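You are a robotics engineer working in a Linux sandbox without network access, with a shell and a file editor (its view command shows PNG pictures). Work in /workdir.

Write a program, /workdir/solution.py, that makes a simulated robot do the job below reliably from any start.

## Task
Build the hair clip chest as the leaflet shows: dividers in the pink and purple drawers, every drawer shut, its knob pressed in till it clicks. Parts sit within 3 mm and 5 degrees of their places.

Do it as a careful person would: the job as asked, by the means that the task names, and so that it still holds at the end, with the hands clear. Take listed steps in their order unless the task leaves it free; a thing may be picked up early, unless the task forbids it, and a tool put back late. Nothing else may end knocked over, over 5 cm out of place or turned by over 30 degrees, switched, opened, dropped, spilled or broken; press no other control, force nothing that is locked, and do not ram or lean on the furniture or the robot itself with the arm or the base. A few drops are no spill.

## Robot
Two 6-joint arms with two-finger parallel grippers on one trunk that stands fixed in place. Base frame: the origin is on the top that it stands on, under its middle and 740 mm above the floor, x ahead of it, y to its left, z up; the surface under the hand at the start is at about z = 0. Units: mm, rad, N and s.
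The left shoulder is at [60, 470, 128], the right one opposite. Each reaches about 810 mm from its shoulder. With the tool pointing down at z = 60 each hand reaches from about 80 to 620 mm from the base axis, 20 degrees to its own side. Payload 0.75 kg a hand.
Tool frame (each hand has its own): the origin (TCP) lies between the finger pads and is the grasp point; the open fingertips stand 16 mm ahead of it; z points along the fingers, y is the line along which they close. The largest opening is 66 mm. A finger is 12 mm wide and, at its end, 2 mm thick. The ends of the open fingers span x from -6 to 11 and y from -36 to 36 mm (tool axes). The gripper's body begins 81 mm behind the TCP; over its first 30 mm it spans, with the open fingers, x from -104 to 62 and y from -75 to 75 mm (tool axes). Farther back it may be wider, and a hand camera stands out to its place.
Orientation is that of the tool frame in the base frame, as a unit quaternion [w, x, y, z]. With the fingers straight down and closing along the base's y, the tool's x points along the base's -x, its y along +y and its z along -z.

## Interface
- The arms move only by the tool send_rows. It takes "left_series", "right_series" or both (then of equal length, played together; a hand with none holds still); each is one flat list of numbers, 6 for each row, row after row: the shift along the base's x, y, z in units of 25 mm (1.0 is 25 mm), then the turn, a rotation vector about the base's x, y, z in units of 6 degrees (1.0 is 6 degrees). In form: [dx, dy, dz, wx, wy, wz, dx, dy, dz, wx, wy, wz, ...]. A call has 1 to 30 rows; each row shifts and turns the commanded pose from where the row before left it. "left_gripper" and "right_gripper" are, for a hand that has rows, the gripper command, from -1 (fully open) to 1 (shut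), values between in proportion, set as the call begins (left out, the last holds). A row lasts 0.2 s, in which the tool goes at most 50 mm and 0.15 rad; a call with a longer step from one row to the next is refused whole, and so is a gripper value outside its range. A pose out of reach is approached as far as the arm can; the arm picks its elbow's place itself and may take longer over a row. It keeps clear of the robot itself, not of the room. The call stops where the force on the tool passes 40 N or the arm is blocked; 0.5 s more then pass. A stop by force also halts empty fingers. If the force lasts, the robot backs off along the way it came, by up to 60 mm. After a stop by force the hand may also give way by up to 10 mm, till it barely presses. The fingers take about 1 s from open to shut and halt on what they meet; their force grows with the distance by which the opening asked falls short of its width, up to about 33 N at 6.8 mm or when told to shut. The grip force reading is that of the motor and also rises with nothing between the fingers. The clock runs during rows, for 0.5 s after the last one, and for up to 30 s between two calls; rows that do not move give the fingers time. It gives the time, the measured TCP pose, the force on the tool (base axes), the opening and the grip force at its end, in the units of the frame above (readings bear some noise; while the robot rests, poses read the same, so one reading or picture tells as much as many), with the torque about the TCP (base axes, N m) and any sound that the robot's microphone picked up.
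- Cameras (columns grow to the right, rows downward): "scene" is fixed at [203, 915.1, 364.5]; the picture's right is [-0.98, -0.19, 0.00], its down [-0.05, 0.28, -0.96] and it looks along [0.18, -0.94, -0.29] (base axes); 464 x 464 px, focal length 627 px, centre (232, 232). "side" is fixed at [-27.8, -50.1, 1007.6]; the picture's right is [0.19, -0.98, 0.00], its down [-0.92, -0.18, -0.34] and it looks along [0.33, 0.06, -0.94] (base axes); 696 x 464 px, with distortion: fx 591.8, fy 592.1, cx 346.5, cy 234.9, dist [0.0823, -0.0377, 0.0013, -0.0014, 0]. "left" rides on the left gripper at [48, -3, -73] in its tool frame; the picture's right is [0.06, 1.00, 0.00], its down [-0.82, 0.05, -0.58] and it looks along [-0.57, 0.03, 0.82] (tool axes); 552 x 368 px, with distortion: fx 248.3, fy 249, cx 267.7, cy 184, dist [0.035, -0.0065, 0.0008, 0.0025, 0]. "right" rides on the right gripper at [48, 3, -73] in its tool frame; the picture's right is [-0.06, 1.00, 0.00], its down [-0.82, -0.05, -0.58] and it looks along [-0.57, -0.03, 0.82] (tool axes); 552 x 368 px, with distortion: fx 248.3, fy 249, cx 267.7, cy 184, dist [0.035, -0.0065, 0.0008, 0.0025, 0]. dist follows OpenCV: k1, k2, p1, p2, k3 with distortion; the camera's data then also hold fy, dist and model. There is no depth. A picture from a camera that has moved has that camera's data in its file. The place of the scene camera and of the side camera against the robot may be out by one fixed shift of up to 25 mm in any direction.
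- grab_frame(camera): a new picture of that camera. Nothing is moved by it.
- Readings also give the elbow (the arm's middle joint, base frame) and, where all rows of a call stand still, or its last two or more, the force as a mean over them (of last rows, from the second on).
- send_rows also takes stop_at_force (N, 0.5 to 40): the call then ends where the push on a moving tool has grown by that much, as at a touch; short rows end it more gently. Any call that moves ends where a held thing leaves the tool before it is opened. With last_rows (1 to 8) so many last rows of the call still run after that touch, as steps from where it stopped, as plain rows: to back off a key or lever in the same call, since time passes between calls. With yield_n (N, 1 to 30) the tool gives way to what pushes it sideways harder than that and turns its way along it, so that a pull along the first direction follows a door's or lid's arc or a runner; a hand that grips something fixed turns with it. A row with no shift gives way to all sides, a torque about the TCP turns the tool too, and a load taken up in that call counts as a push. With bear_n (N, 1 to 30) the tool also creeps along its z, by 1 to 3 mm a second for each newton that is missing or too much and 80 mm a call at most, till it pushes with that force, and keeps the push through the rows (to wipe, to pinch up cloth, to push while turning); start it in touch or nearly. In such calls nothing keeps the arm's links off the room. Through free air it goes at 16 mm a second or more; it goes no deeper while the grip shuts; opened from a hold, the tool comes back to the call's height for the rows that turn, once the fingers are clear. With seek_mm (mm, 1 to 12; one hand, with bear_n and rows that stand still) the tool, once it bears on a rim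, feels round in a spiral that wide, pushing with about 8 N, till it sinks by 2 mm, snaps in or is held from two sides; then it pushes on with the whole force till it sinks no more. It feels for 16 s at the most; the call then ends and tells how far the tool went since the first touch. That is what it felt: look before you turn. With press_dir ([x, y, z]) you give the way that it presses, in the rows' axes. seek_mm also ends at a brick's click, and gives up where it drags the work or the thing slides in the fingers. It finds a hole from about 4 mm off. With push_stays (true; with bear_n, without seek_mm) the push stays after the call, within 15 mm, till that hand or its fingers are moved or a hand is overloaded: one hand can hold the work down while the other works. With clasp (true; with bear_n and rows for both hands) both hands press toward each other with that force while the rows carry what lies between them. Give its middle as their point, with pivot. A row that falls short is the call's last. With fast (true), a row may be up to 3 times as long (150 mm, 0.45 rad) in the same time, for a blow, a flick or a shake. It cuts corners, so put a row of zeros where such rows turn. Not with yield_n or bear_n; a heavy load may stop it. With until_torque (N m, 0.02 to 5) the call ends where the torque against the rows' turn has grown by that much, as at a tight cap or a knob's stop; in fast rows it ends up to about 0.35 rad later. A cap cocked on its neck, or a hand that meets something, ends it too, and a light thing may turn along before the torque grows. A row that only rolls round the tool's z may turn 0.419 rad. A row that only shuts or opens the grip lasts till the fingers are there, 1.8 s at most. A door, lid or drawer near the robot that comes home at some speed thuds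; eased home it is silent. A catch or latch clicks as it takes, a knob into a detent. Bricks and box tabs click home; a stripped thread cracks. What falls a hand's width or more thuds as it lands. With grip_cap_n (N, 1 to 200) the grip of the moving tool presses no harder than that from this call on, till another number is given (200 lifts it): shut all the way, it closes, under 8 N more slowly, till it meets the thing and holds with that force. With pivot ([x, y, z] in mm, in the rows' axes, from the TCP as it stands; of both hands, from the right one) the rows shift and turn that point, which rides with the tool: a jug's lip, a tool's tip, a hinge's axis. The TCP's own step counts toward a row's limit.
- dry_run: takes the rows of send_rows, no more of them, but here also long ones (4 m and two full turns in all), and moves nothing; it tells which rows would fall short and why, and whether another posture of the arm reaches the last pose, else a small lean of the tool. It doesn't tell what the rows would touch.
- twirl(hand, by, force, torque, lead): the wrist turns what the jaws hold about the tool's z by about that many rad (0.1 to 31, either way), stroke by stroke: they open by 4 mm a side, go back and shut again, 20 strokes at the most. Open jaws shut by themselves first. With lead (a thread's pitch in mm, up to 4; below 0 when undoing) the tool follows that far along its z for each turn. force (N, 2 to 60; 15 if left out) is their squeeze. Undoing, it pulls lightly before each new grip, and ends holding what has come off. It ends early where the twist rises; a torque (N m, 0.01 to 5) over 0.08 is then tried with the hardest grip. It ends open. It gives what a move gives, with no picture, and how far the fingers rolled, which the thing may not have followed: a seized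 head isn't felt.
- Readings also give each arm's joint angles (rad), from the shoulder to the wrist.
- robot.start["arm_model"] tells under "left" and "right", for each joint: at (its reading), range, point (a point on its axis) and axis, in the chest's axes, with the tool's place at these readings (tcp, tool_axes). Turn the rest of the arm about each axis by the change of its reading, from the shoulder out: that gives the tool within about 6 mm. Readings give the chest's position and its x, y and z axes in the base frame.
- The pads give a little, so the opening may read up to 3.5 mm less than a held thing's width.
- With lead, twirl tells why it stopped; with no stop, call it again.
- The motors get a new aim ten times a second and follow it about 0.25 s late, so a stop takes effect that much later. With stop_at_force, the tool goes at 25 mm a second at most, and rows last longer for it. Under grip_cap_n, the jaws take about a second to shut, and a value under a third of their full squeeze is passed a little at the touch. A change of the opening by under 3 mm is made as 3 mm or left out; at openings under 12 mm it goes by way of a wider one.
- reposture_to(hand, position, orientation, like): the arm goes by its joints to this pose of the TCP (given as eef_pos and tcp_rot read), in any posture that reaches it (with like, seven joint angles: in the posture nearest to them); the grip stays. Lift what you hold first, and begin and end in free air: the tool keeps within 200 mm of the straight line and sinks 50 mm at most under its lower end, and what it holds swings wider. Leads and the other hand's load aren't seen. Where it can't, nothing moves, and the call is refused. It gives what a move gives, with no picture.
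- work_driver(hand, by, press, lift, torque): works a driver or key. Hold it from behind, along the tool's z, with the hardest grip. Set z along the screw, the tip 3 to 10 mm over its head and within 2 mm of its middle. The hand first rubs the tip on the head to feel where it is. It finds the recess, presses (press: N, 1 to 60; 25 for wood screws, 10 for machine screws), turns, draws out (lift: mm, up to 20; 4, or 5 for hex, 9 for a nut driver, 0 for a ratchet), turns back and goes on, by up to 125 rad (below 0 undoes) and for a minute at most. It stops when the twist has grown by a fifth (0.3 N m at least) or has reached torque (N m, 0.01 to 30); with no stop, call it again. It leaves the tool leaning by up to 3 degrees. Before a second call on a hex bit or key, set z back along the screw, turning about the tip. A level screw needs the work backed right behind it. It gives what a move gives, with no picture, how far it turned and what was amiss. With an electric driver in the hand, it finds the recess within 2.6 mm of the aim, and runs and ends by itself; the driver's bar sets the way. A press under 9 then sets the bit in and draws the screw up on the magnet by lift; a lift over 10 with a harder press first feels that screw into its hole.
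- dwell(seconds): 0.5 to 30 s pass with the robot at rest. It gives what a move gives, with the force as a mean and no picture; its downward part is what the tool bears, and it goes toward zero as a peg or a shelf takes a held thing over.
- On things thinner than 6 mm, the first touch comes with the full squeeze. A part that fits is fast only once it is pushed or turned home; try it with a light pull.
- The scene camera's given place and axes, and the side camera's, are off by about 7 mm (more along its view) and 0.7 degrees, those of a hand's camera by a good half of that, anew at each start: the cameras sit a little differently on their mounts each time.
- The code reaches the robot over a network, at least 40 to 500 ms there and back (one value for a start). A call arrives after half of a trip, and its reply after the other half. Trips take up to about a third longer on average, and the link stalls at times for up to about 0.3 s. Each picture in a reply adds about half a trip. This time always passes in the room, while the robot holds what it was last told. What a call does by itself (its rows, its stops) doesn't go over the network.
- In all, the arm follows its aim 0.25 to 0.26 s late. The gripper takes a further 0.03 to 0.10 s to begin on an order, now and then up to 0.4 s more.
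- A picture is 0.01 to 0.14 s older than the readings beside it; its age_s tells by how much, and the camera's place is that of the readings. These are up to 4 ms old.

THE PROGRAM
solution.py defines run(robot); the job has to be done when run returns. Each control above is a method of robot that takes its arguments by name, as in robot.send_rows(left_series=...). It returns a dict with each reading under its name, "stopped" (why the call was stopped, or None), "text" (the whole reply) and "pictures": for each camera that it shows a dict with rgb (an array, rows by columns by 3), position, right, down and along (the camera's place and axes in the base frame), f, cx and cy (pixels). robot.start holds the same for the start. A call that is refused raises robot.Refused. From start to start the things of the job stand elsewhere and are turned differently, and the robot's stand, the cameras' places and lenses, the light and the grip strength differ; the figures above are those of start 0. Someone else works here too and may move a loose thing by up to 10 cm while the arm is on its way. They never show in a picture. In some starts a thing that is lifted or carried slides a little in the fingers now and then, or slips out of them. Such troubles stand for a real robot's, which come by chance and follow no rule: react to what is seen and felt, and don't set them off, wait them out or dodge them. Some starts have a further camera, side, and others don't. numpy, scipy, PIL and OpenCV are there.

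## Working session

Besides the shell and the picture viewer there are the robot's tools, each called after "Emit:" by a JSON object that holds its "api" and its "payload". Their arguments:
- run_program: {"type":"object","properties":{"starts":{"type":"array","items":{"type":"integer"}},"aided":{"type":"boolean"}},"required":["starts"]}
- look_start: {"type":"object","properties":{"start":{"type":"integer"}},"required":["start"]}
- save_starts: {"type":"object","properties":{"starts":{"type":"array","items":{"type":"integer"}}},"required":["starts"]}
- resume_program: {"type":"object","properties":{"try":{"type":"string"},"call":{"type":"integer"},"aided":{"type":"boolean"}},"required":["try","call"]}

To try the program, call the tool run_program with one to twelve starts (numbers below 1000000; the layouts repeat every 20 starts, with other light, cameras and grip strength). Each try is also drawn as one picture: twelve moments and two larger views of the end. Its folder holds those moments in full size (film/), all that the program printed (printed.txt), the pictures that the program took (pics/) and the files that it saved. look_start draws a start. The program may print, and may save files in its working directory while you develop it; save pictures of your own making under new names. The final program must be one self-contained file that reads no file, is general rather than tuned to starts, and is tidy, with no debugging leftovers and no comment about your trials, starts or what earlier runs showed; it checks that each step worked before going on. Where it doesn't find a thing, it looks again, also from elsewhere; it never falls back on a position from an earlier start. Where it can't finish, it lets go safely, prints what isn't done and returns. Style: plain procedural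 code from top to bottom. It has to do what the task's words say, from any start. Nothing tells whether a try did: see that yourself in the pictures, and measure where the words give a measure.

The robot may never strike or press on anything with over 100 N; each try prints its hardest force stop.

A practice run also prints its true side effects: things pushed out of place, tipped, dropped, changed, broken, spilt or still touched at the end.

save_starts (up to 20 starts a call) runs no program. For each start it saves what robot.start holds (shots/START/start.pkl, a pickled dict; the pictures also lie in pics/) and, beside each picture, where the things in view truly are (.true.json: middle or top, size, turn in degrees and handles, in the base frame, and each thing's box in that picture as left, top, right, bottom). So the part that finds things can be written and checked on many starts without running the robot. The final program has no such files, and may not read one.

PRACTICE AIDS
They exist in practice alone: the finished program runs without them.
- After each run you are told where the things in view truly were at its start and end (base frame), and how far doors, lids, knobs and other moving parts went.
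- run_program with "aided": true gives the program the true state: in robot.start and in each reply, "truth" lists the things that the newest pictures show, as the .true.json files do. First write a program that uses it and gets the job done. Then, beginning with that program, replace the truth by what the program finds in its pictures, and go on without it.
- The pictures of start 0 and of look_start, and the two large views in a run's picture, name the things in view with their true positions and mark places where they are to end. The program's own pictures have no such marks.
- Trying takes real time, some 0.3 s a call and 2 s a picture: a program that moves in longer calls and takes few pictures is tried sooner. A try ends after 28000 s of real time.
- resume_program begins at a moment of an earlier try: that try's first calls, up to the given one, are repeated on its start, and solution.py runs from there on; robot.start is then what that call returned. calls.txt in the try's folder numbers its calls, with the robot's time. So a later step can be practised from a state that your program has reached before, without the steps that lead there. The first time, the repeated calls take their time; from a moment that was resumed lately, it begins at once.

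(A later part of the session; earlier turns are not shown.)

Emit:
{"api": "run_program", "payload": {"starts": [61,62,63,65,66,68,69,72,74,75,78,79]}}

```text
start 61: the program ran to its end; ended at 1703 s after 842 calls; force stops 0; side effects: none; picture: runs/041_start61/film.png
truly, at the start (base frame, mm): clip chest base middle [383.0, 27.0, 32.0], turned -76.0 degrees; chest tier middle [307.0, 385.0, 27.0], turned -90.0 degrees; chest tier middle [439.0, 385.0, 27.0], turned -90.0 degrees; chest top middle [454.0, 228.0, 22.0], turned -90.0 degrees; purple chest drawer middle [431.0, -227.0, 21.0], turned -89.0 degrees; white drawer divider middle [366.0, 283.0, 19.0], turned 0.0 degrees; purple chest drawer middle [309.0, -143.0, 21.0], turned -89.0 degrees; white drawer divider middle [366.0, 248.0, 19.0], turned 0.0 degrees; green chest drawer middle [312.0, -315.0, 21.0], turned -89.0 degrees; green chest drawer middle [429.0, -141.0, 21.0], turned -89.0 degrees; pink chest drawer middle [311.0, -229.0, 21.0], turned -89.0 degrees; white drawer divider middle [366.0, 213.0, 19.0], turned 0.0 degrees; pink chest drawer middle [432.0, -313.0, 21.0], turned -89.0 degrees; white drawer divider middle [366.0, 178.0, 19.0], turned 0.0 degrees; drawer knob middle [275.0, 270.0, 16.0], turned 90.0 degrees; drawer knob middle [275.0, 230.0, 16.0], turned 90.0 degrees
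truly, at the end (base frame, mm): clip chest base middle [347.0, 2.0, 32.0], turned -89.0 degrees; chest tier middle [347.0, 2.0, 80.0], turned -89.0 degrees; chest tier middle [345.0, 8.0, 122.0], turned -89.0 degrees; chest top middle [344.0, 6.0, 156.0], turned 91.0 degrees; purple chest drawer middle [345.0, -30.0, 39.0], turned -89.0 degrees; white drawer divider middle [346.0, -24.0, 119.0], turned 91.0 degrees; purple chest drawer middle [344.0, 33.0, 39.0], turned -89.0 degrees; white drawer divider middle [345.0, 39.0, 123.0], turned -89.0 degrees; green chest drawer middle [345.0, -30.0, 78.0], turned -90.0 degrees; green chest drawer middle [344.0, 33.0, 78.0], turned -89.0 degrees; pink chest drawer middle [342.0, 39.0, 122.0], turned -89.0 degrees; white drawer divider middle [348.0, -30.0, 40.0], turned 91.0 degrees; pink chest drawer middle [343.0, -23.0, 118.0], turned -89.0 degrees; white drawer divider middle [346.0, 33.0, 40.0], turned -89.0 degrees; drawer knob middle [291.0, -24.0, 117.0], turned 92.0 degrees; drawer knob middle [293.0, -30.0, 78.0], turned 90.0 degrees
Trouble: tier 2 is not where it was
Trouble: pink 2 is not where it was
Trouble: pink 1 is not where it was
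Trouble: pink 1 is not where it was
Trouble: pink 1 is not where it was
Trouble: pink 1 is not where it was
Trouble: pink 1 is not where it was
Not done: knobs

start 62: the program ran to its end; ended at 1362 s after 710 calls; force stops 0; side effects: none; picture: runs/041_start62/film.png
truly, at the start (base frame, mm): clip chest base middle [370.0, 22.0, 32.0], turned -113.0 degrees; chest tier middle [307.0, 385.0, 27.0], turned -90.0 degrees; chest tier middle [439.0, 385.0, 27.0], turned -90.0 degrees; chest top middle [454.0, 228.0, 22.0], turned -90.0 degrees; purple chest drawer middle [439.0, -238.0, 21.0], turned -90.0 degrees; white drawer divider middle [366.0, 283.0, 19.0], turned 0.0 degrees; purple chest drawer middle [319.0, -152.0, 21.0], turned -90.0 degrees; white drawer divider middle [366.0, 248.0, 19.0], turned 0.0 degrees; green chest drawer middle [319.0, -324.0, 21.0], turned -90.0 degrees; green chest drawer middle [439.0, -152.0, 21.0], turned -90.0 degrees; pink chest drawer middle [319.0, -238.0, 21.0], turned -90.0 degrees; white drawer divider middle [366.0, 213.0, 19.0], turned 0.0 degrees; pink chest drawer middle [439.0, -324.0, 21.0], turned -90.0 degrees; white drawer divider middle [366.0, 178.0, 19.0], turned 0.0 degrees; drawer knob middle [275.0, 270.0, 16.0], turned 90.0 degrees; drawer knob middle [275.0, 230.0, 16.0], turned 90.0 degrees
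truly, at the end (base frame, mm): clip chest base middle [348.0, -1.0, 32.0], turned -90.0 degrees; chest tier middle [348.0, -1.0, 80.0], turned -90.0 degrees; chest tier middle [349.0, -1.0, 119.0], turned -90.0 degrees; chest top middle [349.0, -1.0, 153.0], turned 90.0 degrees; purple chest drawer middle [345.0, -33.0, 39.0], turned -90.0 degrees; white drawer divider middle [350.0, -32.0, 118.0], turned 90.0 degrees; purple chest drawer middle [346.0, 30.0, 39.0], turned -90.0 degrees; white drawer divider middle [349.0, 31.0, 118.0], turned -90.0 degrees; green chest drawer middle [346.0, -32.0, 78.0], turned -90.0 degrees; green chest drawer middle [346.0, 31.0, 78.0], turned -90.0 degrees; pink chest drawer middle [346.0, 31.0, 117.0], turned -90.0 degrees; white drawer divider middle [348.0, -32.0, 40.0], turned -90.0 degrees; pink chest drawer middle [346.0, -32.0, 117.0], turned -90.0 degrees; white drawer divider middle [349.0, 30.0, 40.0], turned -90.0 degrees; drawer knob middle [294.0, -32.0, 117.0], turned 90.0 degrees; drawer knob middle [294.0, -33.0, 78.0], turned 90.0 degrees

start 63: the program ran to its end; ended at 1331 s after 681 calls; force stops 0; side effects: none; picture: runs/041_start63/film.png
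truly, at the start (base frame, mm): clip chest base middle [403.0, 19.0, 32.0], turned -83.0 degrees; chest tier middle [307.0, 385.0, 27.0], turned -90.0 degrees; chest tier middle [439.0, 385.0, 27.0], turned -90.0 degrees; chest top middle [454.0, 228.0, 22.0], turned -90.0 degrees; purple chest drawer middle [426.0, -240.0, 21.0], turned -95.0 degrees; white drawer divider middle [366.0, 283.0, 19.0], turned 0.0 degrees; purple chest drawer middle [314.0, -144.0, 21.0], turned -95.0 degrees; white drawer divider middle [366.0, 248.0, 19.0], turned 0.0 degrees; green chest drawer middle [299.0, -315.0, 21.0], turned -95.0 degrees; green chest drawer middle [434.0, -154.0, 21.0], turned -95.0 degrees; pink chest drawer middle [307.0, -230.0, 21.0], turned -95.0 degrees; white drawer divider middle [366.0, 213.0, 19.0], turned 0.0 degrees; pink chest drawer middle [419.0, -326.0, 21.0], turned -95.0 degrees; white drawer divider middle [366.0, 178.0, 19.0], turned 0.0 degrees; drawer knob middle [275.0, 270.0, 16.0], turned 90.0 degrees; drawer knob middle [275.0, 230.0, 16.0], turned 90.0 degrees
truly, at the end (base frame, mm): clip chest base middle [338.0, -35.0, 32.0], turned -98.0 degrees; chest tier middle [338.0, -35.0, 80.0], turned -98.0 degrees; chest tier middle [338.0, -35.0, 119.0], turned -98.0 degrees; chest top middle [338.0, -35.0, 153.0], turned 82.0 degrees; purple chest drawer middle [331.0, -66.0, 39.0], turned -98.0 degrees; white drawer divider middle [335.0, -67.0, 118.0], turned -98.0 degrees; purple chest drawer middle [340.0, -3.0, 39.0], turned -98.0 degrees; white drawer divider middle [344.0, -4.0, 40.0], turned -98.0 degrees; green chest drawer middle [331.0, -66.0, 78.0], turned -98.0 degrees; green chest drawer middle [340.0, -3.0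, 78.0], turned -98.0 degrees; pink chest drawer middle [340.0, -4.0, 117.0], turned -99.0 degrees; white drawer divider middle [343.0, -4.0, 118.0], turned -98.0 degrees; pink chest drawer middle [332.0, -66.0, 117.0], turned -98.0 degrees; white drawer divider middle [334.0, -66.0, 40.0], turned -98.0 degrees; drawer knob middle [281.0, -59.0, 117.0], turned 82.0 degrees; drawer knob middle [280.0, -58.0, 78.0], turned 82.0 degrees

start 65: the program ran to its end; ended at 1459 s after 692 calls; force stops 0; side effects: none; picture: runs/041_start65/film.png
truly, at the start (base frame, mm): clip chest base middle [362.0, 29.0, 32.0], turned -142.0 degrees; chest tier middle [307.0, 385.0, 27.0], turned -90.0 degrees; chest tier middle [439.0, 385.0, 27.0], turned -90.0 degrees; chest top middle [454.0, 228.0, 22.0], turned -90.0 degrees; purple chest drawer middle [434.0, -249.0, 21.0], turned -87.0 degrees; white drawer divider middle [366.0, 283.0, 19.0], turned 0.0 degrees; purple chest drawer middle [309.0, -170.0, 21.0], turned -87.0 degrees; white drawer divider middle [366.0, 248.0, 19.0], turned 0.0 degrees; green chest drawer middle [319.0, -342.0, 21.0], turned -87.0 degrees; green chest drawer middle [429.0, -163.0, 21.0], turned -87.0 degrees; pink chest drawer middle [314.0, -256.0, 21.0], turned -87.0 degrees; white drawer divider middle [366.0, 213.0, 19.0], turned 0.0 degrees; pink chest drawer middle [439.0, -335.0, 21.0], turned -87.0 degrees; white drawer divider middle [366.0, 178.0, 19.0], turned 0.0 degrees; drawer knob middle [275.0, 270.0, 16.0], turned 90.0 degrees; drawer knob middle [275.0, 230.0, 16.0], turned 90.0 degrees
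truly, at the end (base frame, mm): clip chest base middle [352.0, 0.0, 32.0], turned -90.0 degrees; chest tier middle [352.0, 0.0, 80.0], turned -90.0 degrees; chest tier middle [351.0, 0.0, 119.0], turned -90.0 degrees; chest top middle [351.0, 0.0, 153.0], turned 90.0 degrees; purple chest drawer middle [350.0, -32.0, 39.0], turned -90.0 degrees; white drawer divider middle [352.0, -32.0, 118.0], turned -89.0 degrees; purple chest drawer middle [349.0, 32.0, 39.0], turned -90.0 degrees; white drawer divider middle [352.0, 32.0, 118.0], turned 90.0 degrees; green chest drawer middle [349.0, -32.0, 78.0], turned -90.0 degrees; green chest drawer middle [349.0, 32.0, 78.0], turned -89.0 degrees; pink chest drawer middle [349.0, 32.0, 117.0], turned -89.0 degrees; white drawer divider middle [353.0, -32.0, 40.0], turned 91.0 degrees; pink chest drawer middle [349.0, -31.0, 117.0], turned -89.0 degrees; white drawer divider middle [352.0, 32.0, 40.0], turned 91.0 degrees; drawer knob middle [297.0, -32.0, 117.0], turned 91.0 degrees; drawer knob middle [297.0, -32.0, 78.0], turned -90.0 degrees
Trouble: stopped in row 8 (right hand): the held thing left the tool; the commanded pose is now the measured one

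start 66: the program ran to its end; ended at 1417 s after 672 calls; force stops 0; side effects: none; picture: runs/041_start66/film.png
truly, at the start (base frame, mm): clip chest base middle [395.0, 9.0, 32.0], turned -95.0 degrees; chest tier middle [307.0, 385.0, 27.0], turned -90.0 degrees; chest tier middle [439.0, 385.0, 27.0], turned -90.0 degrees; chest top middle [454.0, 228.0, 22.0], turned -90.0 degrees; purple chest drawer middle [431.0, -241.0, 21.0], turned -92.0 degrees; white drawer divider middle [366.0, 283.0, 19.0], turned 0.0 degrees; purple chest drawer middle [313.0, -152.0, 21.0], turned -92.0 degrees; white drawer divider middle [366.0, 248.0, 19.0], turned 0.0 degrees; green chest drawer middle [308.0, -324.0, 21.0], turned -92.0 degrees; green chest drawer middle [433.0, -155.0, 21.0], turned -92.0 degrees; pink chest drawer middle [311.0, -238.0, 21.0], turned -92.0 degrees; white drawer divider middle [366.0, 213.0, 19.0], turned 0.0 degrees; pink chest drawer middle [428.0, -327.0, 21.0], turned -92.0 degrees; white drawer divider middle [366.0, 178.0, 19.0], turned 0.0 degrees; drawer knob middle [275.0, 270.0, 16.0], turned 90.0 degrees; drawer knob middle [275.0, 230.0, 16.0], turned 90.0 degrees
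truly, at the end (base frame, mm): clip chest base middle [346.0, -1.0, 32.0], turned -90.0 degrees; chest tier middle [346.0, 0.0, 80.0], turned -90.0 degrees; chest tier middle [347.0, 0.0, 119.0], turned -90.0 degrees; chest top middle [346.0, 0.0, 153.0], turned 90.0 degrees; purple chest drawer middle [344.0, -32.0, 39.0], turned -89.0 degrees; white drawer divider middle [347.0, -32.0, 118.0], turned -90.0 degrees; purple chest drawer middle [344.0, 31.0, 39.0], turned -90.0 degrees; white drawer divider middle [347.0, 31.0, 118.0], turned 91.0 degrees; green chest drawer middle [344.0, -32.0, 78.0], turned -89.0 degrees; green chest drawer middle [344.0, 31.0, 78.0], turned -90.0 degrees; pink chest drawer middle [344.0, 31.0, 117.0], turned -90.0 degrees; white drawer divider middle [347.0, -31.0, 40.0], turned -89.0 degrees; pink chest drawer middle [344.0, -32.0, 117.0], turned -89.0 degrees; white drawer divider middle [347.0, 31.0, 40.0], turned -90.0 degrees; drawer knob middle [292.0, -32.0, 117.0], turned 91.0 degrees; drawer knob middle [292.0, -32.0, 78.0], turned -89.0 degrees

start 68: the program ran to its end; ended at 1381 s after 710 calls; force stops 0; side effects: none; picture: runs/041_start68/film.png
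truly, at the start (base frame, mm): clip chest base middle [419.0, 45.0, 32.0], turned -6.0 degrees; chest tier middle [307.0, 385.0, 27.0], turned -90.0 degrees; chest tier middle [439.0, 385.0, 27.0], turned -90.0 degrees; chest top middle [454.0, 228.0, 22.0], turned -90.0 degrees; purple chest drawer middle [430.0, -247.0, 21.0], turned -93.0 degrees; white drawer divider middle [366.0, 283.0, 19.0], turned 0.0 degrees; purple chest drawer middle [314.0, -155.0, 21.0], turned -93.0 degrees; white drawer divider middle [366.0, 248.0, 19.0], turned 0.0 degrees; green chest drawer middle [306.0, -327.0, 21.0], turned -93.0 degrees; green chest drawer middle [434.0, -161.0, 21.0], turned -93.0 degrees; pink chest drawer middle [310.0, -241.0, 21.0], turned -93.0 degrees; white drawer divider middle [366.0, 213.0, 19.0], turned 0.0 degrees; pink chest drawer middle [426.0, -333.0, 21.0], turned -93.0 degrees; white drawer divider middle [366.0, 178.0, 19.0], turned 0.0 degrees; drawer knob middle [275.0, 270.0, 16.0], turned 90.0 degrees; drawer knob middle [275.0, 230.0, 16.0], turned 90.0 degrees
truly, at the end (base frame, mm): clip chest base middle [345.0, 3.0, 32.0], turned -89.0 degrees; chest tier middle [345.0, 3.0, 80.0], turned -89.0 degrees; chest tier middle [394.0, 225.0, 36.0], turned -97.0 degrees; chest top middle [460.0, 229.0, 22.0], turned -90.0 degrees; purple chest drawer middle [343.0, -28.0, 39.0], turned -89.0 degrees; white drawer divider middle [384.0, 194.0, 36.0], turned 82.0 degrees; purple chest drawer middle [342.0, 35.0, 39.0], turned -89.0 degrees; white drawer divider middle [346.0, -28.0, 40.0], turned 91.0 degrees; green chest drawer middle [344.0, -28.0, 78.0], turned -89.0 degrees; green chest drawer middle [342.0, 34.0, 78.0],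 turned -89.0 degrees; pink chest drawer middle [386.0, 258.0, 34.0], turned -98.0 degrees; white drawer divider middle [346.0, 35.0, 40.0], turned 91.0 degrees; pink chest drawer middle [381.0, 194.0, 34.0], turned -98.0 degrees; white drawer divider middle [389.0, 258.0, 36.0], turned 82.0 degrees; drawer knob middle [275.0, 271.0, 16.0], turned 90.0 degrees; drawer knob middle [275.0, 231.0, 16.0], turned 90.0 degrees
Trouble: no loose top part is to be seen
Trouble: no loose top part is to be seen
Trouble: no loose top part is to be seen
Trouble: no loose top part is to be seen
Trouble: no loose top part is to be seen
Not done: top, knobs

start 69: the program ran to its end; ended at 1585 s after 730 calls; force stops 0; side effects: none; picture: runs/041_start69/film.png
truly, at the start (base frame, mm): clip chest base middle [368.0, 22.0, 32.0], turned 36.0 degrees; chest tier middle [305.0, 405.0, 27.0], turned -1.0 degrees; chest tier middle [439.0, 385.0, 27.0], turned -90.0 degrees; chest top middle [454.0, 228.0, 22.0], turned -90.0 degrees; purple chest drawer middle [422.0, -247.0, 21.0], turned -85.0 degrees; white drawer divider middle [366.0, 283.0, 19.0], turned 0.0 degrees; purple chest drawer middle [295.0, -171.0, 21.0], turned -85.0 degrees; white drawer divider middle [366.0, 248.0, 19.0], turned 0.0 degrees; green chest drawer middle [309.0, -343.0, 21.0], turned -85.0 degrees; green chest drawer middle [414.0, -161.0, 21.0], turned -85.0 degrees; pink chest drawer middle [302.0, -257.0, 21.0], turned -85.0 degrees; white drawer divider middle [366.0, 213.0, 19.0], turned 0.0 degrees; pink chest drawer middle [429.0, -332.0, 21.0], turned -85.0 degrees; white drawer divider middle [366.0, 178.0, 19.0], turned 0.0 degrees; drawer knob middle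 [321.0, 314.0, 12.0], turned 32.0 degrees; drawer knob middle [289.0, 320.0, 12.0], turned 68.0 degrees
truly, at the end (base frame, mm): clip chest base middle [339.0, -2.0, 32.0], turned -90.0 degrees; chest tier middle [340.0, -1.0, 80.0], turned -90.0 degrees; chest tier middle [340.0, -1.0, 119.0], turned -90.0 degrees; chest top middle [340.0, 0.0, 153.0], turned 90.0 degrees; purple chest drawer middle [337.0, -33.0, 39.0], turned -89.0 degrees; white drawer divider middle [341.0, -33.0, 118.0], turned 90.0 degrees; purple chest drawer middle [337.0, 30.0, 39.0], turned -90.0 degrees; white drawer divider middle [340.0, 31.0, 118.0], turned 90.0 degrees; green chest drawer middle [337.0, -33.0, 78.0], turned -89.0 degrees; green chest drawer middle [337.0, 31.0, 78.0], turned -89.0 degrees; pink chest drawer middle [337.0, 31.0, 117.0], turned -90.0 degrees; white drawer divider middle [340.0, -33.0, 40.0], turned 90.0 degrees; pink chest drawer middle [338.0, -32.0, 117.0], turned -90.0 degrees; white drawer divider middle [340.0, 30.0, 40.0], turned 90.0 degrees; drawer knob middle [286.0, -33.0, 117.0], turned 91.0 degrees; drawer knob middle [285.0, 31.0, 117.0], turned 90.0 degrees
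Trouble: green 1 is not where it was

start 72: the program ran to its end; ended at 1282 s after 661 calls; force stops 0; side effects: none; picture: runs/041_start72/film.png
truly, at the start (base frame, mm): clip chest base middle [410.0, 35.0, 32.0], turned -172.0 degrees; chest tier middle [307.0, 385.0, 27.0], turned -90.0 degrees; chest tier middle [439.0, 385.0, 27.0], turned -90.0 degrees; chest top middle [454.0, 228.0, 22.0], turned -90.0 degrees; purple chest drawer middle [423.0, -250.0, 21.0], turned -89.0 degrees; white drawer divider middle [366.0, 283.0, 19.0], turned 0.0 degrees; purple chest drawer middle [302.0, -166.0, 21.0], turned -89.0 degrees; white drawer divider middle [366.0, 248.0, 19.0], turned 0.0 degrees; green chest drawer middle [305.0, -338.0, 21.0], turned -89.0 degrees; green chest drawer middle [422.0, -164.0, 21.0], turned -89.0 degrees; pink chest drawer middle [303.0, -252.0, 21.0], turned -89.0 degrees; white drawer divider middle [366.0, 213.0, 19.0], turned 0.0 degrees; pink chest drawer middle [425.0, -336.0, 21.0], turned -89.0 degrees; white drawer divider middle [366.0, 178.0, 19.0], turned 0.0 degrees; drawer knob middle [275.0, 270.0, 16.0], turned 90.0 degrees; drawer knob middle [275.0, 230.0, 16.0], turned 90.0 degrees
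truly, at the end (base frame, mm): clip chest base middle [354.0, 0.0, 32.0], turned -90.0 degrees; chest tier middle [354.0, 0.0, 80.0], turned -90.0 degrees; chest tier middle [353.0, 0.0, 119.0], turned -90.0 degrees; chest top middle [353.0, 1.0, 153.0], turned 90.0 degrees; purple chest drawer middle [352.0, -32.0, 39.0], turned -90.0 degrees; white drawer divider middle [354.0, -31.0, 118.0], turned -89.0 degrees; purple chest drawer middle [351.0, 32.0, 39.0], turned -90.0 degrees; white drawer divider middle [354.0, 32.0, 118.0], turned -89.0 degrees; green chest drawer middle [352.0, -32.0, 78.0], turned -89.0 degrees; green chest drawer middle [351.0, 32.0, 78.0], turned -89.0 degrees; pink chest drawer middle [351.0, 32.0, 117.0], turned -89.0 degrees; white drawer divider middle [354.0, -31.0, 40.0], turned 91.0 degrees; pink chest drawer middle [351.0, -31.0, 117.0], turned -89.0 degrees; white drawer divider middle [354.0, 32.0, 40.0], turned -89.0 degrees; drawer knob middle [299.0, -32.0, 117.0], turned -89.0 degrees; drawer knob middle [300.0, -33.0, 78.0], turned -89.0 degrees

start 74: the program ran to its end; ended at 1584 s after 700 calls; force stops 0; side effects: none; picture: runs/041_start74/film.png
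truly, at the start (base frame, mm): clip chest base middle [371.0, 3.0, 32.0], turned 179.0 degrees; chest tier middle [307.0, 335.0, 27.0], turned -90.0 degrees; chest tier middle [439.0, 335.0, 27.0], turned -90.0 degrees; chest top middle [454.0, 178.0, 22.0], turned -90.0 degrees; purple chest drawer middle [437.0, -298.0, 21.0], turned -91.0 degrees; white drawer divider middle [366.0, 233.0, 19.0], turned 0.0 degrees; purple chest drawer middle [318.0, -211.0, 21.0], turned -91.0 degrees; white drawer divider middle [366.0, 198.0, 19.0], turned 0.0 degrees; green chest drawer middle [316.0, -383.0, 21.0], turned -91.0 degrees; green chest drawer middle [438.0, -212.0, 21.0], turned -91.0 degrees; pink chest drawer middle [317.0, -297.0, 21.0], turned -91.0 degrees; white drawer divider middle [366.0, 163.0, 19.0], turned 0.0 degrees; pink chest drawer middle [436.0, -384.0, 21.0], turned -91.0 degrees; white drawer divider middle [366.0, 128.0, 19.0], turned 0.0 degrees; drawer knob middle [275.0, 220.0, 16.0], turned 90.0 degrees; drawer knob middle [275.0, 180.0, 16.0], turned 90.0 degrees
truly, at the end (base frame, mm): clip chest base middle [330.0, -23.0, 32.0], turned -97.0 degrees; chest tier middle [331.0, -23.0, 80.0], turned -97.0 degrees; chest tier middle [331.0, -23.0, 119.0], turned -97.0 degrees; chest top middle [331.0, -23.0, 153.0], turned -97.0 degrees; purple chest drawer middle [324.0, -54.0, 39.0], turned -97.0 degrees; white drawer divider middle [328.0, -54.0, 118.0], turned 82.0 degrees; purple chest drawer middle [332.0, 9.0, 39.0], turned -97.0 degrees; white drawer divider middle [335.0, 9.0, 118.0], turned -98.0 degrees; green chest drawer middle [324.0, -55.0, 78.0], turned -97.0 degrees; green chest drawer middle [332.0, 9.0, 78.0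], turned -97.0 degrees; pink chest drawer middle [332.0, 9.0, 117.0], turned -98.0 degrees; white drawer divider middle [327.0, -54.0, 40.0], turned -97.0 degrees; pink chest drawer middle [324.0, -54.0, 117.0], turned -98.0 degrees; white drawer divider middle [335.0, 8.0, 40.0], turned -97.0 degrees; drawer knob middle [273.0, -47.0, 117.0], turned -98.0 degrees; drawer knob middle [273.0, -48.0, 78.0], turned 83.0 degrees
Trouble: green 2 is not where it was

start 75: the program ran to its end; ended at 1559 s after 729 calls; force stops 5, the hardest at 44 N; side effects: none; picture: runs/041_start75/film.png
truly, at the start (base frame, mm): clip chest base middle [375.0, 14.0, 32.0], turned -23.0 degrees; chest tier middle [307.0, 385.0, 27.0], turned -90.0 degrees; chest tier middle [439.0, 385.0, 27.0], turned -90.0 degrees; chest top middle [454.0, 228.0, 22.0], turned -90.0 degrees; purple chest drawer middle [426.0, -235.0, 21.0], turned -91.0 degrees; white drawer divider middle [366.0, 283.0, 19.0], turned 0.0 degrees; purple chest drawer middle [307.0, -147.0, 21.0], turned -91.0 degrees; white drawer divider middle [366.0, 248.0, 19.0], turned 0.0 degrees; green chest drawer middle [304.0, -319.0, 21.0], turned -91.0 degrees; green chest drawer middle [427.0, -149.0, 21.0], turned -91.0 degrees; pink chest drawer middle [306.0, -233.0, 21.0], turned -91.0 degrees; white drawer divider middle [366.0, 213.0, 19.0], turned 0.0 degrees; pink chest drawer middle [424.0, -321.0, 21.0], turned -91.0 degrees; white drawer divider middle [366.0, 178.0, 19.0], turned 0.0 degrees; drawer knob middle [275.0, 270.0, 16.0], turned 90.0 degrees; drawer knob middle [275.0, 230.0, 16.0], turned 90.0 degrees
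truly, at the end (base frame, mm): clip chest base middle [342.0, 6.0, 32.0], turned -89.0 degrees; chest tier middle [342.0, 6.0, 80.0], turned -89.0 degrees; chest tier middle [342.0, 6.0, 119.0], turned -89.0 degrees; chest top middle [342.0, 7.0, 153.0], turned -89.0 degrees; purple chest drawer middle [340.0, -25.0, 39.0], turned -89.0 degrees; white drawer divider middle [342.0, -25.0, 118.0], turned 91.0 degrees; purple chest drawer middle [340.0, 38.0, 39.0], turned -89.0 degrees; white drawer divider middle [341.0, 38.0, 118.0], turned -89.0 degrees; green chest drawer middle [340.0, -25.0, 78.0], turned -89.0 degrees; green chest drawer middle [340.0, 38.0, 78.0], turned -89.0 degrees; pink chest drawer middle [338.0, 38.0, 117.0], turned -89.0 degrees; white drawer divider middle [343.0, -25.0, 40.0], turned -89.0 degrees; pink chest drawer middle [340.0, -25.0, 117.0], turned -89.0 degrees; white drawer divider middle [343.0, 38.0, 40.0], turned 91.0 degrees; drawer knob middle [288.0, -26.0, 117.0], turned 91.0 degrees; drawer knob middle [288.0, -26.0, 78.0], turned 91.0 degrees
Trouble: stopped in row 4 (left hand): the force on the tool passed its limit at 40 N (the readings are from after the stop); the commanded pose is now the measured one
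Trouble: stopped in row 4 (left hand): the force on the tool passed its limit at 42 N (the readings are from after the stop); the commanded pose is now the measured one
Trouble: stopped in row 3 (left hand): the force on the tool passed its limit at 40 N (the readings are from after the stop); the commanded pose is now the measured one
Trouble: stopped in row 3 (left hand): the force on the tool passed its limit at 43 N (the readings are from after the stop); the commanded pose is now the measured one
Trouble: stopped in row 3 (left hand): the force on the tool passed its limit at 44 N (the readings are from after the stop); the commanded pose is now the measured one
Not done: knobs

start 78: the program ran to its end; ended at 1764 s after 863 calls; force stops 0; side effects: none; picture: runs/041_start78/film.png
truly, at the start (base frame, mm): clip chest base middle [360.0, 8.0, 32.0], turned -154.0 degrees; chest tier middle [307.0, 385.0, 27.0], turned -90.0 degrees; chest tier middle [439.0, 385.0, 27.0], turned -90.0 degrees; chest top middle [454.0, 228.0, 22.0], turned -90.0 degrees; purple chest drawer middle [431.0, -245.0, 21.0], turned -86.0 degrees; white drawer divider middle [366.0, 283.0, 19.0], turned 0.0 degrees; purple chest drawer middle [304.0, -169.0, 21.0], turned -86.0 degrees; white drawer divider middle [366.0, 248.0, 19.0], turned 0.0 degrees; green chest drawer middle [318.0, -340.0, 21.0], turned -86.0 degrees; green chest drawer middle [424.0, -159.0, 21.0], turned -86.0 degrees; pink chest drawer middle [311.0, -254.0, 21.0], turned -86.0 degrees; white drawer divider middle [366.0, 213.0, 19.0], turned 0.0 degrees; pink chest drawer middle [438.0, -331.0, 21.0], turned -86.0 degrees; white drawer divider middle [366.0, 178.0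, 19.0], turned 0.0 degrees; drawer knob middle [275.0, 270.0, 16.0], turned 90.0 degrees; drawer knob middle [275.0, 230.0, 16.0], turned 90.0 degrees
truly, at the end (base frame, mm): clip chest base middle [347.0, -2.0, 32.0], turned -90.0 degrees; chest tier middle [347.0, -1.0, 80.0], turned -90.0 degrees; chest tier middle [347.0, -1.0, 119.0], turned -90.0 degrees; chest top middle [346.0, -1.0, 153.0], turned 90.0 degrees; purple chest drawer middle [344.0, -33.0, 39.0], turned -90.0 degrees; white drawer divider middle [347.0, -32.0, 118.0], turned 90.0 degrees; purple chest drawer middle [344.0, 30.0, 39.0], turned -91.0 degrees; white drawer divider middle [347.0, 30.0, 118.0], turned -90.0 degrees; green chest drawer middle [344.0, -33.0, 78.0], turned -90.0 degrees; green chest drawer middle [345.0, 30.0, 78.0], turned -90.0 degrees; pink chest drawer middle [344.0, 30.0, 117.0], turned -90.0 degrees; white drawer divider middle [347.0, 30.0, 40.0], turned 89.0 degrees; pink chest drawer middle [344.0, -32.0, 117.0], turned -90.0 degrees; white drawer divider middle [347.0, -33.0, 40.0], turned -90.0 degrees; drawer knob middle [292.0, -33.0, 117.0], turned 90.0 degrees; drawer knob middle [292.0, -33.0, 39.0], turned 90.0 degrees
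Trouble: base is not where it was
Trouble: no loose base part is to be seen
Trouble: no loose base part is to be seen

start 79: the program ran to its end; ended at 1534 s after 701 calls; force stops 0; side effects: none; picture: runs/041_start79/film.png
truly, at the start (base frame, mm): clip chest base middle [398.0, 28.0, 32.0], turned -96.0 degrees; chest tier middle [307.0, 385.0, 27.0], turned -90.0 degrees; chest tier middle [439.0, 385.0, 27.0], turned -90.0 degrees; chest top middle [454.0, 228.0, 22.0], turned -90.0 degrees; purple chest drawer middle [434.0, -237.0, 21.0], turned -88.0 degrees; white drawer divider middle [366.0, 283.0, 19.0], turned 0.0 degrees; purple chest drawer middle [312.0, -155.0, 21.0], turned -88.0 degrees; white drawer divider middle [366.0, 248.0, 19.0], turned 0.0 degrees; green chest drawer middle [317.0, -327.0, 21.0], turned -88.0 degrees; green chest drawer middle [432.0, -151.0, 21.0], turned -88.0 degrees; pink chest drawer middle [314.0, -241.0, 21.0], turned -88.0 degrees; white drawer divider middle [366.0, 213.0, 19.0], turned 0.0 degrees; pink chest drawer middle [437.0, -323.0, 21.0], turned -88.0 degrees; white drawer divider middle [366.0, 178.0, 19.0], turned 0.0 degrees; drawer knob middle [275.0, 270.0, 16.0], turned 90.0 degrees; drawer knob middle [275.0, 230.0, 16.0], turned 90.0 degrees
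truly, at the end (base frame, mm): clip chest base middle [356.0, 2.0, 32.0], turned -89.0 degrees; chest tier middle [357.0, 2.0, 80.0], turned -89.0 degrees; chest tier middle [357.0, 2.0, 119.0], turned -89.0 degrees; chest top middle [357.0, 2.0, 153.0], turned 92.0 degrees; purple chest drawer middle [355.0, -30.0, 39.0], turned -89.0 degrees; white drawer divider middle [358.0, -29.0, 118.0], turned 92.0 degrees; purple chest drawer middle [353.0, 33.0, 39.0], turned -88.0 degrees; white drawer divider middle [356.0, 33.0, 118.0], turned -89.0 degrees; green chest drawer middle [355.0, -30.0, 78.0], turned -88.0 degrees; green chest drawer middle [353.0, 33.0, 78.0], turned -89.0 degrees; pink chest drawer middle [354.0, 34.0, 117.0], turned -89.0 degrees; white drawer divider middle [358.0, -29.0, 40.0], turned 91.0 degrees; pink chest drawer middle [355.0, -29.0, 117.0], turned -89.0 degrees; white drawer divider middle [357.0, 34.0, 40.0], turned 92.0 degrees; drawer knob middle [303.0, -31.0, 117.0], turned -89.0 degrees; drawer knob middle [303.0, -31.0, 78.0], turned -88.0 degrees
```

```bash
cd /workdir; cat dev/brief.py; for s in 61 62 63 65 66 68 69 72 74 75 78 79; do echo $s snaps $(grep -c "heard: snap" runs/041_start$s/out.txt) other $(grep "TEXT" runs/041_start$s/out.txt | grep -v snap | cut -d' ' -f5- | sort | uniq -c | tr '\n' ';' | cut -c1-200); done; python3 dev/brief.py 041_start61 | cut -c1-150 | head -150
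```

```text
import sys,re,glob
d=glob.glob('/workdir/runs/%s*'%sys.argv[1])[0]
on=len(sys.argv)<3;line=''
for l in open(d+'/out.txt'):
    l=l.rstrip()
    if not on: on=l.startswith('== '+sys.argv[2]);continue
    if 'settle' in l or '  fr ' in l: continue
    m=re.match(r'\s+\[(\d+) (.)\] ([\w ]+?) s(-?\d+) (none|q([\d.]+) n(\d+) chi(\d+))',l)
    if m:
        t=' %s%s:%s'%(m[3][:3]+m[3][-1]*m[3][-1].isdigit(),'' if m[4]=='0' else '/'+m[4],'-' if m[5]=='none' else m[6][1:]+('' if int(m[8])<15 else '!'+m[8]))
        if not line.startswith(' ['+m[1]+']'):
            if line: print(line)
            line=' ['+m[1]+']'
        line+=t
    else:
        if line: print(line);line=''
        print(re.sub(r' +',' ',l)[:220])
        if len(sys.argv)>3 and l.startswith('== '+sys.argv[3]): break
print(line)
61 snaps 5 other
62 snaps 6 other
63 snaps 6 other
65 snaps 6 other
66 snaps 6 other
68 snaps 0 other
69 snaps 6 other
72 snaps 6 other
74 snaps 6 other
75 snaps 5 other
78 snaps 6 other
79 snaps 6 other
 [6] tie1/-1:.94 tie2/-1:.88 top/-1:.70!224 top/-1:.69!465 div1/-1:.92 kno1/-1:.97 kno2/-1:.89 kno3/-1:.91 kno4/-1:.82 kno5/-1:.85 kno6/-1:.74
 [8] tie1:.91 top/-1:.94 div2/-1:.94 div3/-1:.92 div4/-1:.96
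 [10] pur1/-1:.87 bas/-1:.81
 [13] bas:.72 pur1:.89 gre1/-1:.73 gre2/-1:.74 pin1/-1:.90
 [15] pur1:.88 gre1:.90 gre2:.71 pin1:.92 pur2/-1:.83
 [17] pur1:.87 gre1:.84 pin1:.90 pin2/-1:.76
== 0 survey None at call 17 t=56 cpu=28
 [20] bas/-1:.81
 [23] bas:.76
 [27] bas:.86
 [30] bas:.80
 pick miss base [-0.18 0.26 -0.09 0.05 0.06 -0.07]
 base [ 1.26 1.17 -6.36] 1 left
 [42] bas/-1:.83
 base end [1.88 1.97 0.18] [347.97 3.55 0.18] -89.30477547460133
== 1 place_base None at call 42 t=119 cpu=33
 [45] pur2:.72 pur1/-1:.94
 [47] pur1:.90
 [49] pur1:.85
 pick miss purple 1 [-0.01 0.27 -0.19 -0.11 -0.13 0.2 ]
 [57] pur1:.82 bas:.91
 [59] bas:.89 pur1:.82
 before [ 0.85 -2.1 -0.33] [ 0.13 0.04 -0.01] [0. 0. 0.]
 pressed [-0.04 4.42 0.37]
 slid [ 0.01 -0.21 0.37] [ 0.04 0.13 -0.11]
== 2 put_drawer purple 1 at call 67 t=167 cpu=36
 [68] bas:.83 pur1:.82 pur1/3:.82
 home [ 0.95 1.06 -0.45 -0. 0.01 -0. ]
 [74] bas:.85 pur1:.87 pur1/3:.87
 end [-0.1 0.83 -0.7 ] [ 0.04 -0. 0.08]
== 3 shut_drawer None at call 74 t=182 cpu=37
 [76] pur2/-1:.91
 [78] pur2:.87
 [80] pur2:.86
 pick miss purple 2 [-0.12 0.28 -0.15 0.02 0.27 -0.01]
 [87] pur2:.79 bas:.88
 [89] bas:.89 pur2:.81
 before [-0.22 -2.33 -0.2 ] [ 0.12 -0.11 0.16] [0. 0. 0.]
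 pressed [-0.71 5.84 0.97]
 slid [-0.15 1.24 0.26] [ 0.15 0.03 -0.16]
== 4 put_drawer purple 2 at call 95 t=222 cpu=40
 [96] bas:.78 pur2:.82 pur2/3:.82
 home [ 0.27 1.23 -1.03 -0.01 0.01 -0. ]
 [102] bas:.84 pur2:.84 pur2/3:.84
 end [-0.24 0.86 -0.74] [ 0.21 -0. 0.12]
== 5 shut_drawer None at call 102 t=238 cpu=41
 [105] div1:.91 div2:.92 div4:.91 div3/-1:.98
 [107] div3:.95
 [110] div3:.93
 pick miss divider 3 [ 0.56 -0.1 -0.59 0.11 -0.01 0.23]
 [116] bas:.84 pur1:.85 pur1/3:.85 div3:.89
 [118] bas:.89 pur1:.80 pur1/3:.80 div3:.95
 before [-0.18 0.11 2.23] [-0.02 0.05 0.02] [0. 0. 0.]
 pressed [ 0.75 0.62 -6.77]
 [124] bas:.87 pur1:.79 pur1/3:.79 div3:.95
 before [0.41 0. 3.53] [ 0.1 0.09 -0.1 ] [0. 0. 0.]
 pressed [-0.32 0.25 -5.53]
 [132] bas:.86 pur1:.79 pur1/3:.79 div3:.96
 in [ 0.28 0.68 16.56]
== 6 put_divider divider 3 at call 133 t=291 cpu=43
 [135] bas:.88 pur1:.82 pur1/3:.82 div3:.93
 end True [-0.06 0.04 -0.49] [ 0.32 -0.32 0.24]
== 7 seat_divider None at call 135 t=293 cpu=44
 [138] div1:.91 div2:.93 div4/-1:.96
 [140] div4:.96
 [143] div4:.92
 pick miss divider 4 [ 0.45 -0.36 0.24 0.33 0.12 -0.16]
 [152] bas:.81 pur2:.81 pur2/3:.81 div4:.85
 [154] bas:.82 pur2:.77 pur2/3:.77 div4:.87
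 before [0.57 0.47 4.19] [-0.19 -0.05 0.2 ] [0. 0. 0.]
 pressed [ 0.71 0.24 -6.86]
 [161] bas:.83 pur2:.75 pur2/3:.74 div4:.89
 before [-0.38 0.94 2.66] [-0. -0.44 0.01] [0. 0. 0.]
 pressed [-0.12 -2. -4.96]
 [169] bas:.88 pur2:.76!70 pur2/3:.76!72
 moved purple 2 0.5
 [169] div4:.88
 in [-0.59 0.25 19.02]
== 8 put_divider divider 4 at call 170 t=351 cpu=46
 [172] bas:.86 pur2:.81 pur2/3:.82 div4:.90
 end True [0.07 0.15 0.26] [0.29 0.09 0.26]
== 9 seat_divider None at call 172 t=353 cpu=47
 [175] tie2:.91 tie1/-1:.89
 [177] tie1:.88
 [180] tie1:.82
 pick miss tier 1 [ 0.5 0.34 0.59 0.04 -0.12 0.04]
 [186] bas:.73
 [188] tie1:.75
 [189] bas:.69 tie1:.75
 [191] bas:.74 tie1:.78
 before [ 0.65 -0.36 2.87] [-0.08 -0.14 -0.38] [0. 0. 0.]
 pressed [-0.04 -0.08 -3.32]
 borne [-0.58 -0.22 -6.71]
 [201] bas:.85 tie1:.76
 home [-0.48 -0.2 -0.62] [-0.5 -0.18 -0.1 ] -0.02104029202304547
== 10 put_on tier 1 at call 202 t=405 cpu=50
 [204] bas:.91 tie1:.76
 end [-0.35 -0.2 -0.27] 0.0010518499515487223
== 11 check_on None at call 205 t=410 cpu=50
 [208] gre2/-1:.89
 [210] gre2:.77
 [212] gre2:.74
 pick miss green 2 [-0.22 -0.47 0.28 0.27 0.09 0.03]
 [220] gre2:.68 tie1:.83
 [222] tie1:.86 gre2:.69
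 before [-1.67 -1.58 -0.09] [ 0.05 0.54 -0.07] [0. 0. 0.]
 pressed [-4.71 1.77 1.51]
 [230] tie1:.87 gre2:.67
 before [ 0.3 -2.55 -0.39] [ 0.09 0.01 -0.11] [0. 0. 0.]
 pressed [0.39 6.02 0.08]
 slid [-0.44 0.71 1.2 ] [ 0. 0.36 -0.14]
== 12 put_drawer green 2 at call 238 t=468 cpu=53
 [239] tie1:.82 gre2:.71 gre2/3:.71
 home [ 0.19 2.19 -1.94 -0.01 0. -0. ]
 [245] tie1:.79 gre2:.78 gre2/3:.78
 end [-0.5 0.52 -0.6 ] [0.15 0.02 0.21]
== 13 shut_drawer None at call 245 t=483 cpu=54
 [247] gre1/-1:.89
 [249] gre1:.86
 [251] gre1:.84
 pick miss green 1 [-0.16 -0.08 0.13 0.08 0.29 0.1 ]
 [260] gre1:.72 tie1:.75
 [262] tie1:.80 gre1:.71
 before [-0.04 -2.48 -0.07] [-0. 0.05 -0.2 ] [0. 0. 0.]
 pressed [-0.71 5.8 -0.32]
 slid [-0.15 0.2 -0.36] [ 0.15 0.01 -0. ]
== 14 put_drawer green 1 at call 270 t=528 cpu=57
 [271] tie1:.81 gre1:.72 gre1/3:.72
 home [ 0.54 2.38 -0.6 -0.01 0. -0. ]
 [277] tie1:.78 gre1:.78 gre1/3:.78
 end [-0.38 0.51 -0.66] [ 0.21 -0.05 0.14]
== 15 shut_drawer None at call 277 t=544 cpu=58
 [281] tie2/-1:.91
 [283] tie2:.94
 [286] tie2:.83
 pick miss tier 2 [ 0.01 -0.09 0.15 0.03 0.12 0.04]
 [294] tie1:.71
 [296] tie2:.84
 [297] tie1:.64 tie2:.73
 [299] tie1:.70 tie2:.71
 before [1.22 0.3 3.43] [ 0.25 -0.42 -0.18] [0. 0. 0.]
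 pressed [ 0.13 0.65 -3. ]
 borne [-0.39 -1.12 -6.73]
 [309] tie1:.71 tie2:.69
 home [-0.54 -0.88 -0.4 ] [-0.48 -0.17 0.03] 0.17379295019845986
== 16 put_on tier 2 at call 310 t=602 cpu=60
 [312] tie1:.73 tie2:.73
 end [-0.38 -0.37 -0.39] 0.039875249075903896
== 17 check_on None at call 313 t=607 cpu=61
 [316] pin2:.77 pin1/-1:.93
```

```bash
cd /workdir && python3 dev/brief.py 041_start61 "17 " | cut -c1-170 | head -190
```

```text
 [316] pin2:.77 pin1/-1:.93
 [318] pin1:.83
 [320] pin1:.79
 pick miss pink 1 [-0.53 0.51 -0.31 -0.03 0.57 0.09]
 [330] pin1:.70 tie2:.82
 [332] tie2:.83 pin1:.73
 before [-0.64 -2.29 1.26] [-0.04 0. -0.37] [0. 0. 0.]
 pressed [-1.21 3.01 0.33]
 slid [-0.09 0.28 0.44] [0.03 0.24 0.15]
== 18 put_drawer pink 1 at call 340 t=658 cpu=63
 [341] tie2:.76 pin1:.76 pin1/3:.75
 home [-0.22 0.38 -0.89 -0.01 0. -0. ]
 [347] tie2:.74 pin1:.85 pin1/3:.86
 end [-0.66 0.55 -0.56] [0.05 0.19 0.16]
== 19 shut_drawer None at call 347 t=672 cpu=64
 [349] pin2/-1:.92
 [351] pin2:.89
 [353] pin2:.86
 pick miss pink 2 [-0.01 -0.12 0.19 -0.25 -0.09 0.06]
 [361] pin2:.84 tie2:.75
 [363] tie2:.81 pin2:.84
 before [-0.27 -3.41 -0.14] [ 0.06 0.32 -0.28] [0. 0. 0.]
 pressed [ 0.84 5.3 -0.64]
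 slid [-0.31 -0.01 0.55] [ 0.03 0.02 -0.16]
== 20 put_drawer pink 2 at call 371 t=716 cpu=67
 [372] tie2:.82 pin2:.82 pin2/3:.82
 home [ 0.04 0.62 -0.35 -0. 0. -0. ]
 [378] tie2:.74 pin2:.86 pin2/3:.86
 end [-0.28 0.87 -0.65] [0.22 0.1 0.32]
== 21 shut_drawer None at call 378 t=733 cpu=67
 [382] div1:.90 div2/-1:.95
 [384] div2:.94!34
 moved divider 2 2
 [387] div2:.94
 pick miss divider 2 [ 0.47 -0.22 0.07 0.07 0.08 0. ]
 [396] tie2:.79 pin1:.85 pin1/3:.85 div2:.88
 [398] tie2:.78 pin1:.79 pin1/3:.79 div2:.92
 before [-0.07 0.44 2.97] [ 0.15 -0.21 -0.16] [0. 0. 0.]
 pressed [ 0.33 0.68 -7.31]
 [405] tie2:.75 pin1:.77 pin1/3:.77 div2:.92
 before [0.1 0.31 2.27] [-0.03 -0. 0.06] [0. 0. 0.]
 pressed [ 0.53 0.26 -5.61]
 [413] tie2:.74 pin1:.76 pin1/3:.76 div2:.91
 in [-0.52 0.48 14.94]
== 22 put_divider divider 2 at call 414 t=798 cpu=70
 [416] tie2:.80 pin1:.84 pin1/3:.84 div2:.91
 end True [0.04 0.19 0.18] [ 0.27 0.06 -0.04]
== 23 seat_divider None at call 416 t=799 cpu=71
 [419] div1/-1:.96
 [421] div1:.93
 [424] div1:.95
 pick miss divider 1 [-0.35 -0.42 0.24 -0.66 -0.11 0.17]
 [431] tie2:.80 pin2:.73 pin2/3:.73 div1:.87
 [433] tie2:.76 pin2:.79 pin2/3:.79 div1:.89
 before [ 0.01 -0.05 2.06] [ 0.06 -0.12 -0.2 ] [0. 0. 0.]
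 pressed [-0.4 0.37 -4.91]
 [437] tie2:.81 pin2:.81 pin2/3:.80 div1:.88
 before [0.01 0.09 2.9 ] [ 0.03 -0.29 0.04] [0. 0. 0.]
 pressed [ -0.74 -1.05 -11.08]
 [445] tie2:.83 pin2:.82 pin2/3:.82 div1:.95
 in [-0.54 0.05 16.55]
== 24 put_divider divider 1 at call 446 t=858 cpu=73
 [448] tie2:.27!82 tie2/3:.34!472 tie2/9:.37!1000 pin2:.52!41 pin2/3:.57!50 pin2/9:.46!1374
 moved pink 2 2
 [448] div1:.71
 end True [-0.3 0.09 5.08] [ 0.3 -0.28 -0.46]
 touch 9.032131588144068
 [454] tie2:.51!157 tie2/3:.78!216 tie2/9:.78!214 pin2:.83!42 pin2/3:.83!47
 moved pink 2 2
 [454] div1:.77
 end True [ 0.05 0.02 -0.29] [ 0.46 0.19 -0.02]
== 25 seat_divider None at call 454 t=871 cpu=75
 [457] top/-1:.96
 [459] top:.98
 [462] top:.98
 pick miss top [ 0.76 0.09 -0.39 0.17 -0.24 -0.11]
 [469] tie2:.68!45 tie2/3:.67!50 tie2/9:.67!50
 moved tier 2 16
 [472] top:.99
 [473] tie2:.65 top:.74!37 top/3:.74!37 top/9:.74!38
 moved top 2
 [475] tie2:.71 top:.83
 before [ 0.09 -0.38 2.31] [ 0.32 -0.17 -0.12] [0. 0. 0.]
 pressed [ 1.02 0. -0.68]
 borne [-3.83 -1.06 -6.72]
 [483] tie2:.68!65 tie2/3:.76!121 tie2/9:.76!121
 moved tier 2 1
 [483] top:.69!20
 home [-0.87 0.49 -0.4 ] [0.14 0.64 0.48] 0.4267366832401356
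== 26 put_on top at call 484 t=929 cpu=78
 [486] tie2:.59!185 tie2/3:.58!443 tie2/9:.58!467 top:.70!169 top/3:.59!263 top/9:.58!279
 [488] tie2:.56!76 tie2/3:.53!358 tie2/9:.59!106 top:.71!154 top/3:.72!158 top/9:.70!157
TROUBLE tier 2 is not where it was
 [494] tie2:.65!51
 moved tier 2 16
 [494] top:.78!83 top/3:.75!82 top/9:.69!85
 moved top 4
 end [-0.59 -0.21 0.48] 1.363563803653345
== 27 check_on None at call 495 t=944 cpu=80
 [498] top:.85!198 top/3:.86!203 top/9:.86!204
 moved top 16
 held [ 7.25 -2.41 1.58 0.01 0.02 -0.01] [-0.3, 3.1, 19.4]
 [505] kno1:.90 kno2:.93 kno3:.90 kno5:.90 kno4/-1:.93
 [508] kno4:.82
 [511] kno4:.86
 pick miss knob 4 [ 0.6 0. -0.58 -0.16 0.04 -0.1 ]
 [521] bas:.97 pur2:.88!19 pur2/3:.87!18 kno4:.86
 [523] bas:.90 pur2:.83 pur2/3:.83 kno4:.56
 before [ 2.04 -1.56 3.56] [ 0.08 -0.34 -0.49] [0. 0. 0.]
 wipe [-2.29 0.4 -2.36] (0, 0)
 sunk [-3.82 0.52 -3.19]
 push 4 0.0
 push 8 0.06785585794755959
 push 12 0.3625664255091991
 TEXT 534 heard: snap
 pushed 16 True
 [538] bas:.86 kno4:.82
 end [ 31.53 -43.5 37.76] 0.2842804732472928
== 28 put_knob None at call 539 t=1029 cpu=83
 [543] kno1:.92 kno2:.91 kno3:.89 kno6:.81 kno5/-1:.90
 [546] kno5:.88
 [549] kno5:.89
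 pick miss knob 5 [-0.01 0.12 -0.8 -0.17 0.11 0.07]
 [556] bas:.82 pur1:.92 pur1/3:.92 kno5:.88
 [558] bas:.81 pur1:.93 pur1/3:.93 kno5:.56
 before [-0.83 1.15 1.28] [-0.22 0.01 0.49] [0. 0. 0.]
 wipe [-0.42 -0.64 -2.82] (0, 0)
 sunk [-2.05 -0.21 -3.29]
 push 4 0.0
 push 8 0.05783723636964775
 push 12 0.38860254734458777
 TEXT 569 heard: snap
 pushed 16 True
 [573] bas:.87 kno5:.75
 end [-31.33 -43.72 38.05] 0.4176910066470896
== 29 put_knob None at call 574 t=1096 cpu=87
 [578] kno1:.88 kno3:.92 kno6:.80 kno2/-1:.95
 [581] kno2:.82
 [584] kno2:.81
 pick miss knob 2 [ 0.38 -0.16 -0.41 0.33 -0.11 -0.12]
 [595] tie1:.90 gre1:.85 gre1/3:.85 kno2:.71
 [597] tie1:.89 gre1:.82 gre1/3:.84 kno2:.75
 before [0.25 0.76 3.31] [-0.05 -0.18 0.24] [0. 0. 0.]
 wipe [-0.65 -0.19 -1.52] (0, 0)
 sunk [-0.87 -0.29 -1.6 ]
 wipe [-0.7 -0.17 -3.53] (-4, 0)
 sunk [-0.99 -0.37 -3.76]
 push 4 0.0
 push 8 0.004298760138302557
 push 12 0.4388124078455288
 push 16 0.3950545708684604
 TEXT 611 heard: snap
 pushed 20 True
 [615] tie1:.87 kno2:.93
 end [ 31.49 -43.18 19.9 ] 0.1405773715110854
== 30 put_knob None at call 616 t=1174 cpu=91
 [620] kno3:.89 kno6:.86 kno1/-1:.92
 [623] kno1:.88
 [626] kno1:.91
 pick miss knob 1 [-0.76 0.9 -0.72 -0.07 -0.09 -0.03]
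 [637] tie1:.86 gre2:.89 gre2/3:.89 kno1:.72
 [639] tie1:.81 gre2:.81 gre2/3:.81 kno1:.65
 before [ 0.89 -0.7 3.13] [ 0.13 -0.01 0.06] [0. 0. 0.]
 wipe [-1.18 0.34 -3.14] (0, 0)
 TEXT 647 heard: snap
 sunk [-2.69 0.77 -4.73]
 pushed 4 True
 [651] tie1:.82 kno1:.93
 end [-31.11 -43.71 20.23] 0.41580858598268833
== 31 put_knob None at call 652 t=1241 cpu=94
 [656] kno6:.87 kno3/-1:.93
 [659] kno3:.91
 [662] kno3:.88
 pick miss knob 3 [ 0.4 0.14 -0.12 -0.17 0.18 0.17]
 [671] tie2:.67!75 tie2/3:.73!84 tie2/9:.73!84
 moved tier 2 16
 [671] pin2:.46!46 pin2/3:.47!47 pin2/9:.46!47 kno3:.71
TROUBLE pink 2 is not where it was
 [677] tie2:.79 pin2:.64!50 pin2/3:.53!48 pin2/9:.57!49
 moved pink 2 4
 [677] kno3:.66
 [679] tie2:.86 pin2:.68 pin2/3:.69 kno3:.61
 before [-2.34 0.61 1.33] [-0.41 0.48 0.63] [0. 0. 0.]
 wipe [-1.09 0.3 -1.18] (0, 0)
 wipe [-0.87 -1.17 -3.95] (-4, 0)
 TEXT 688 heard: snap
 sunk [-2.57 -1. -5.11]
 pushed 4 True
 [692] tie2:.92 kno3:.47 kno3/3:.47 kno3/9:.46
 end [ 32.31 -43.26 20.05] 0.147518539220016
```

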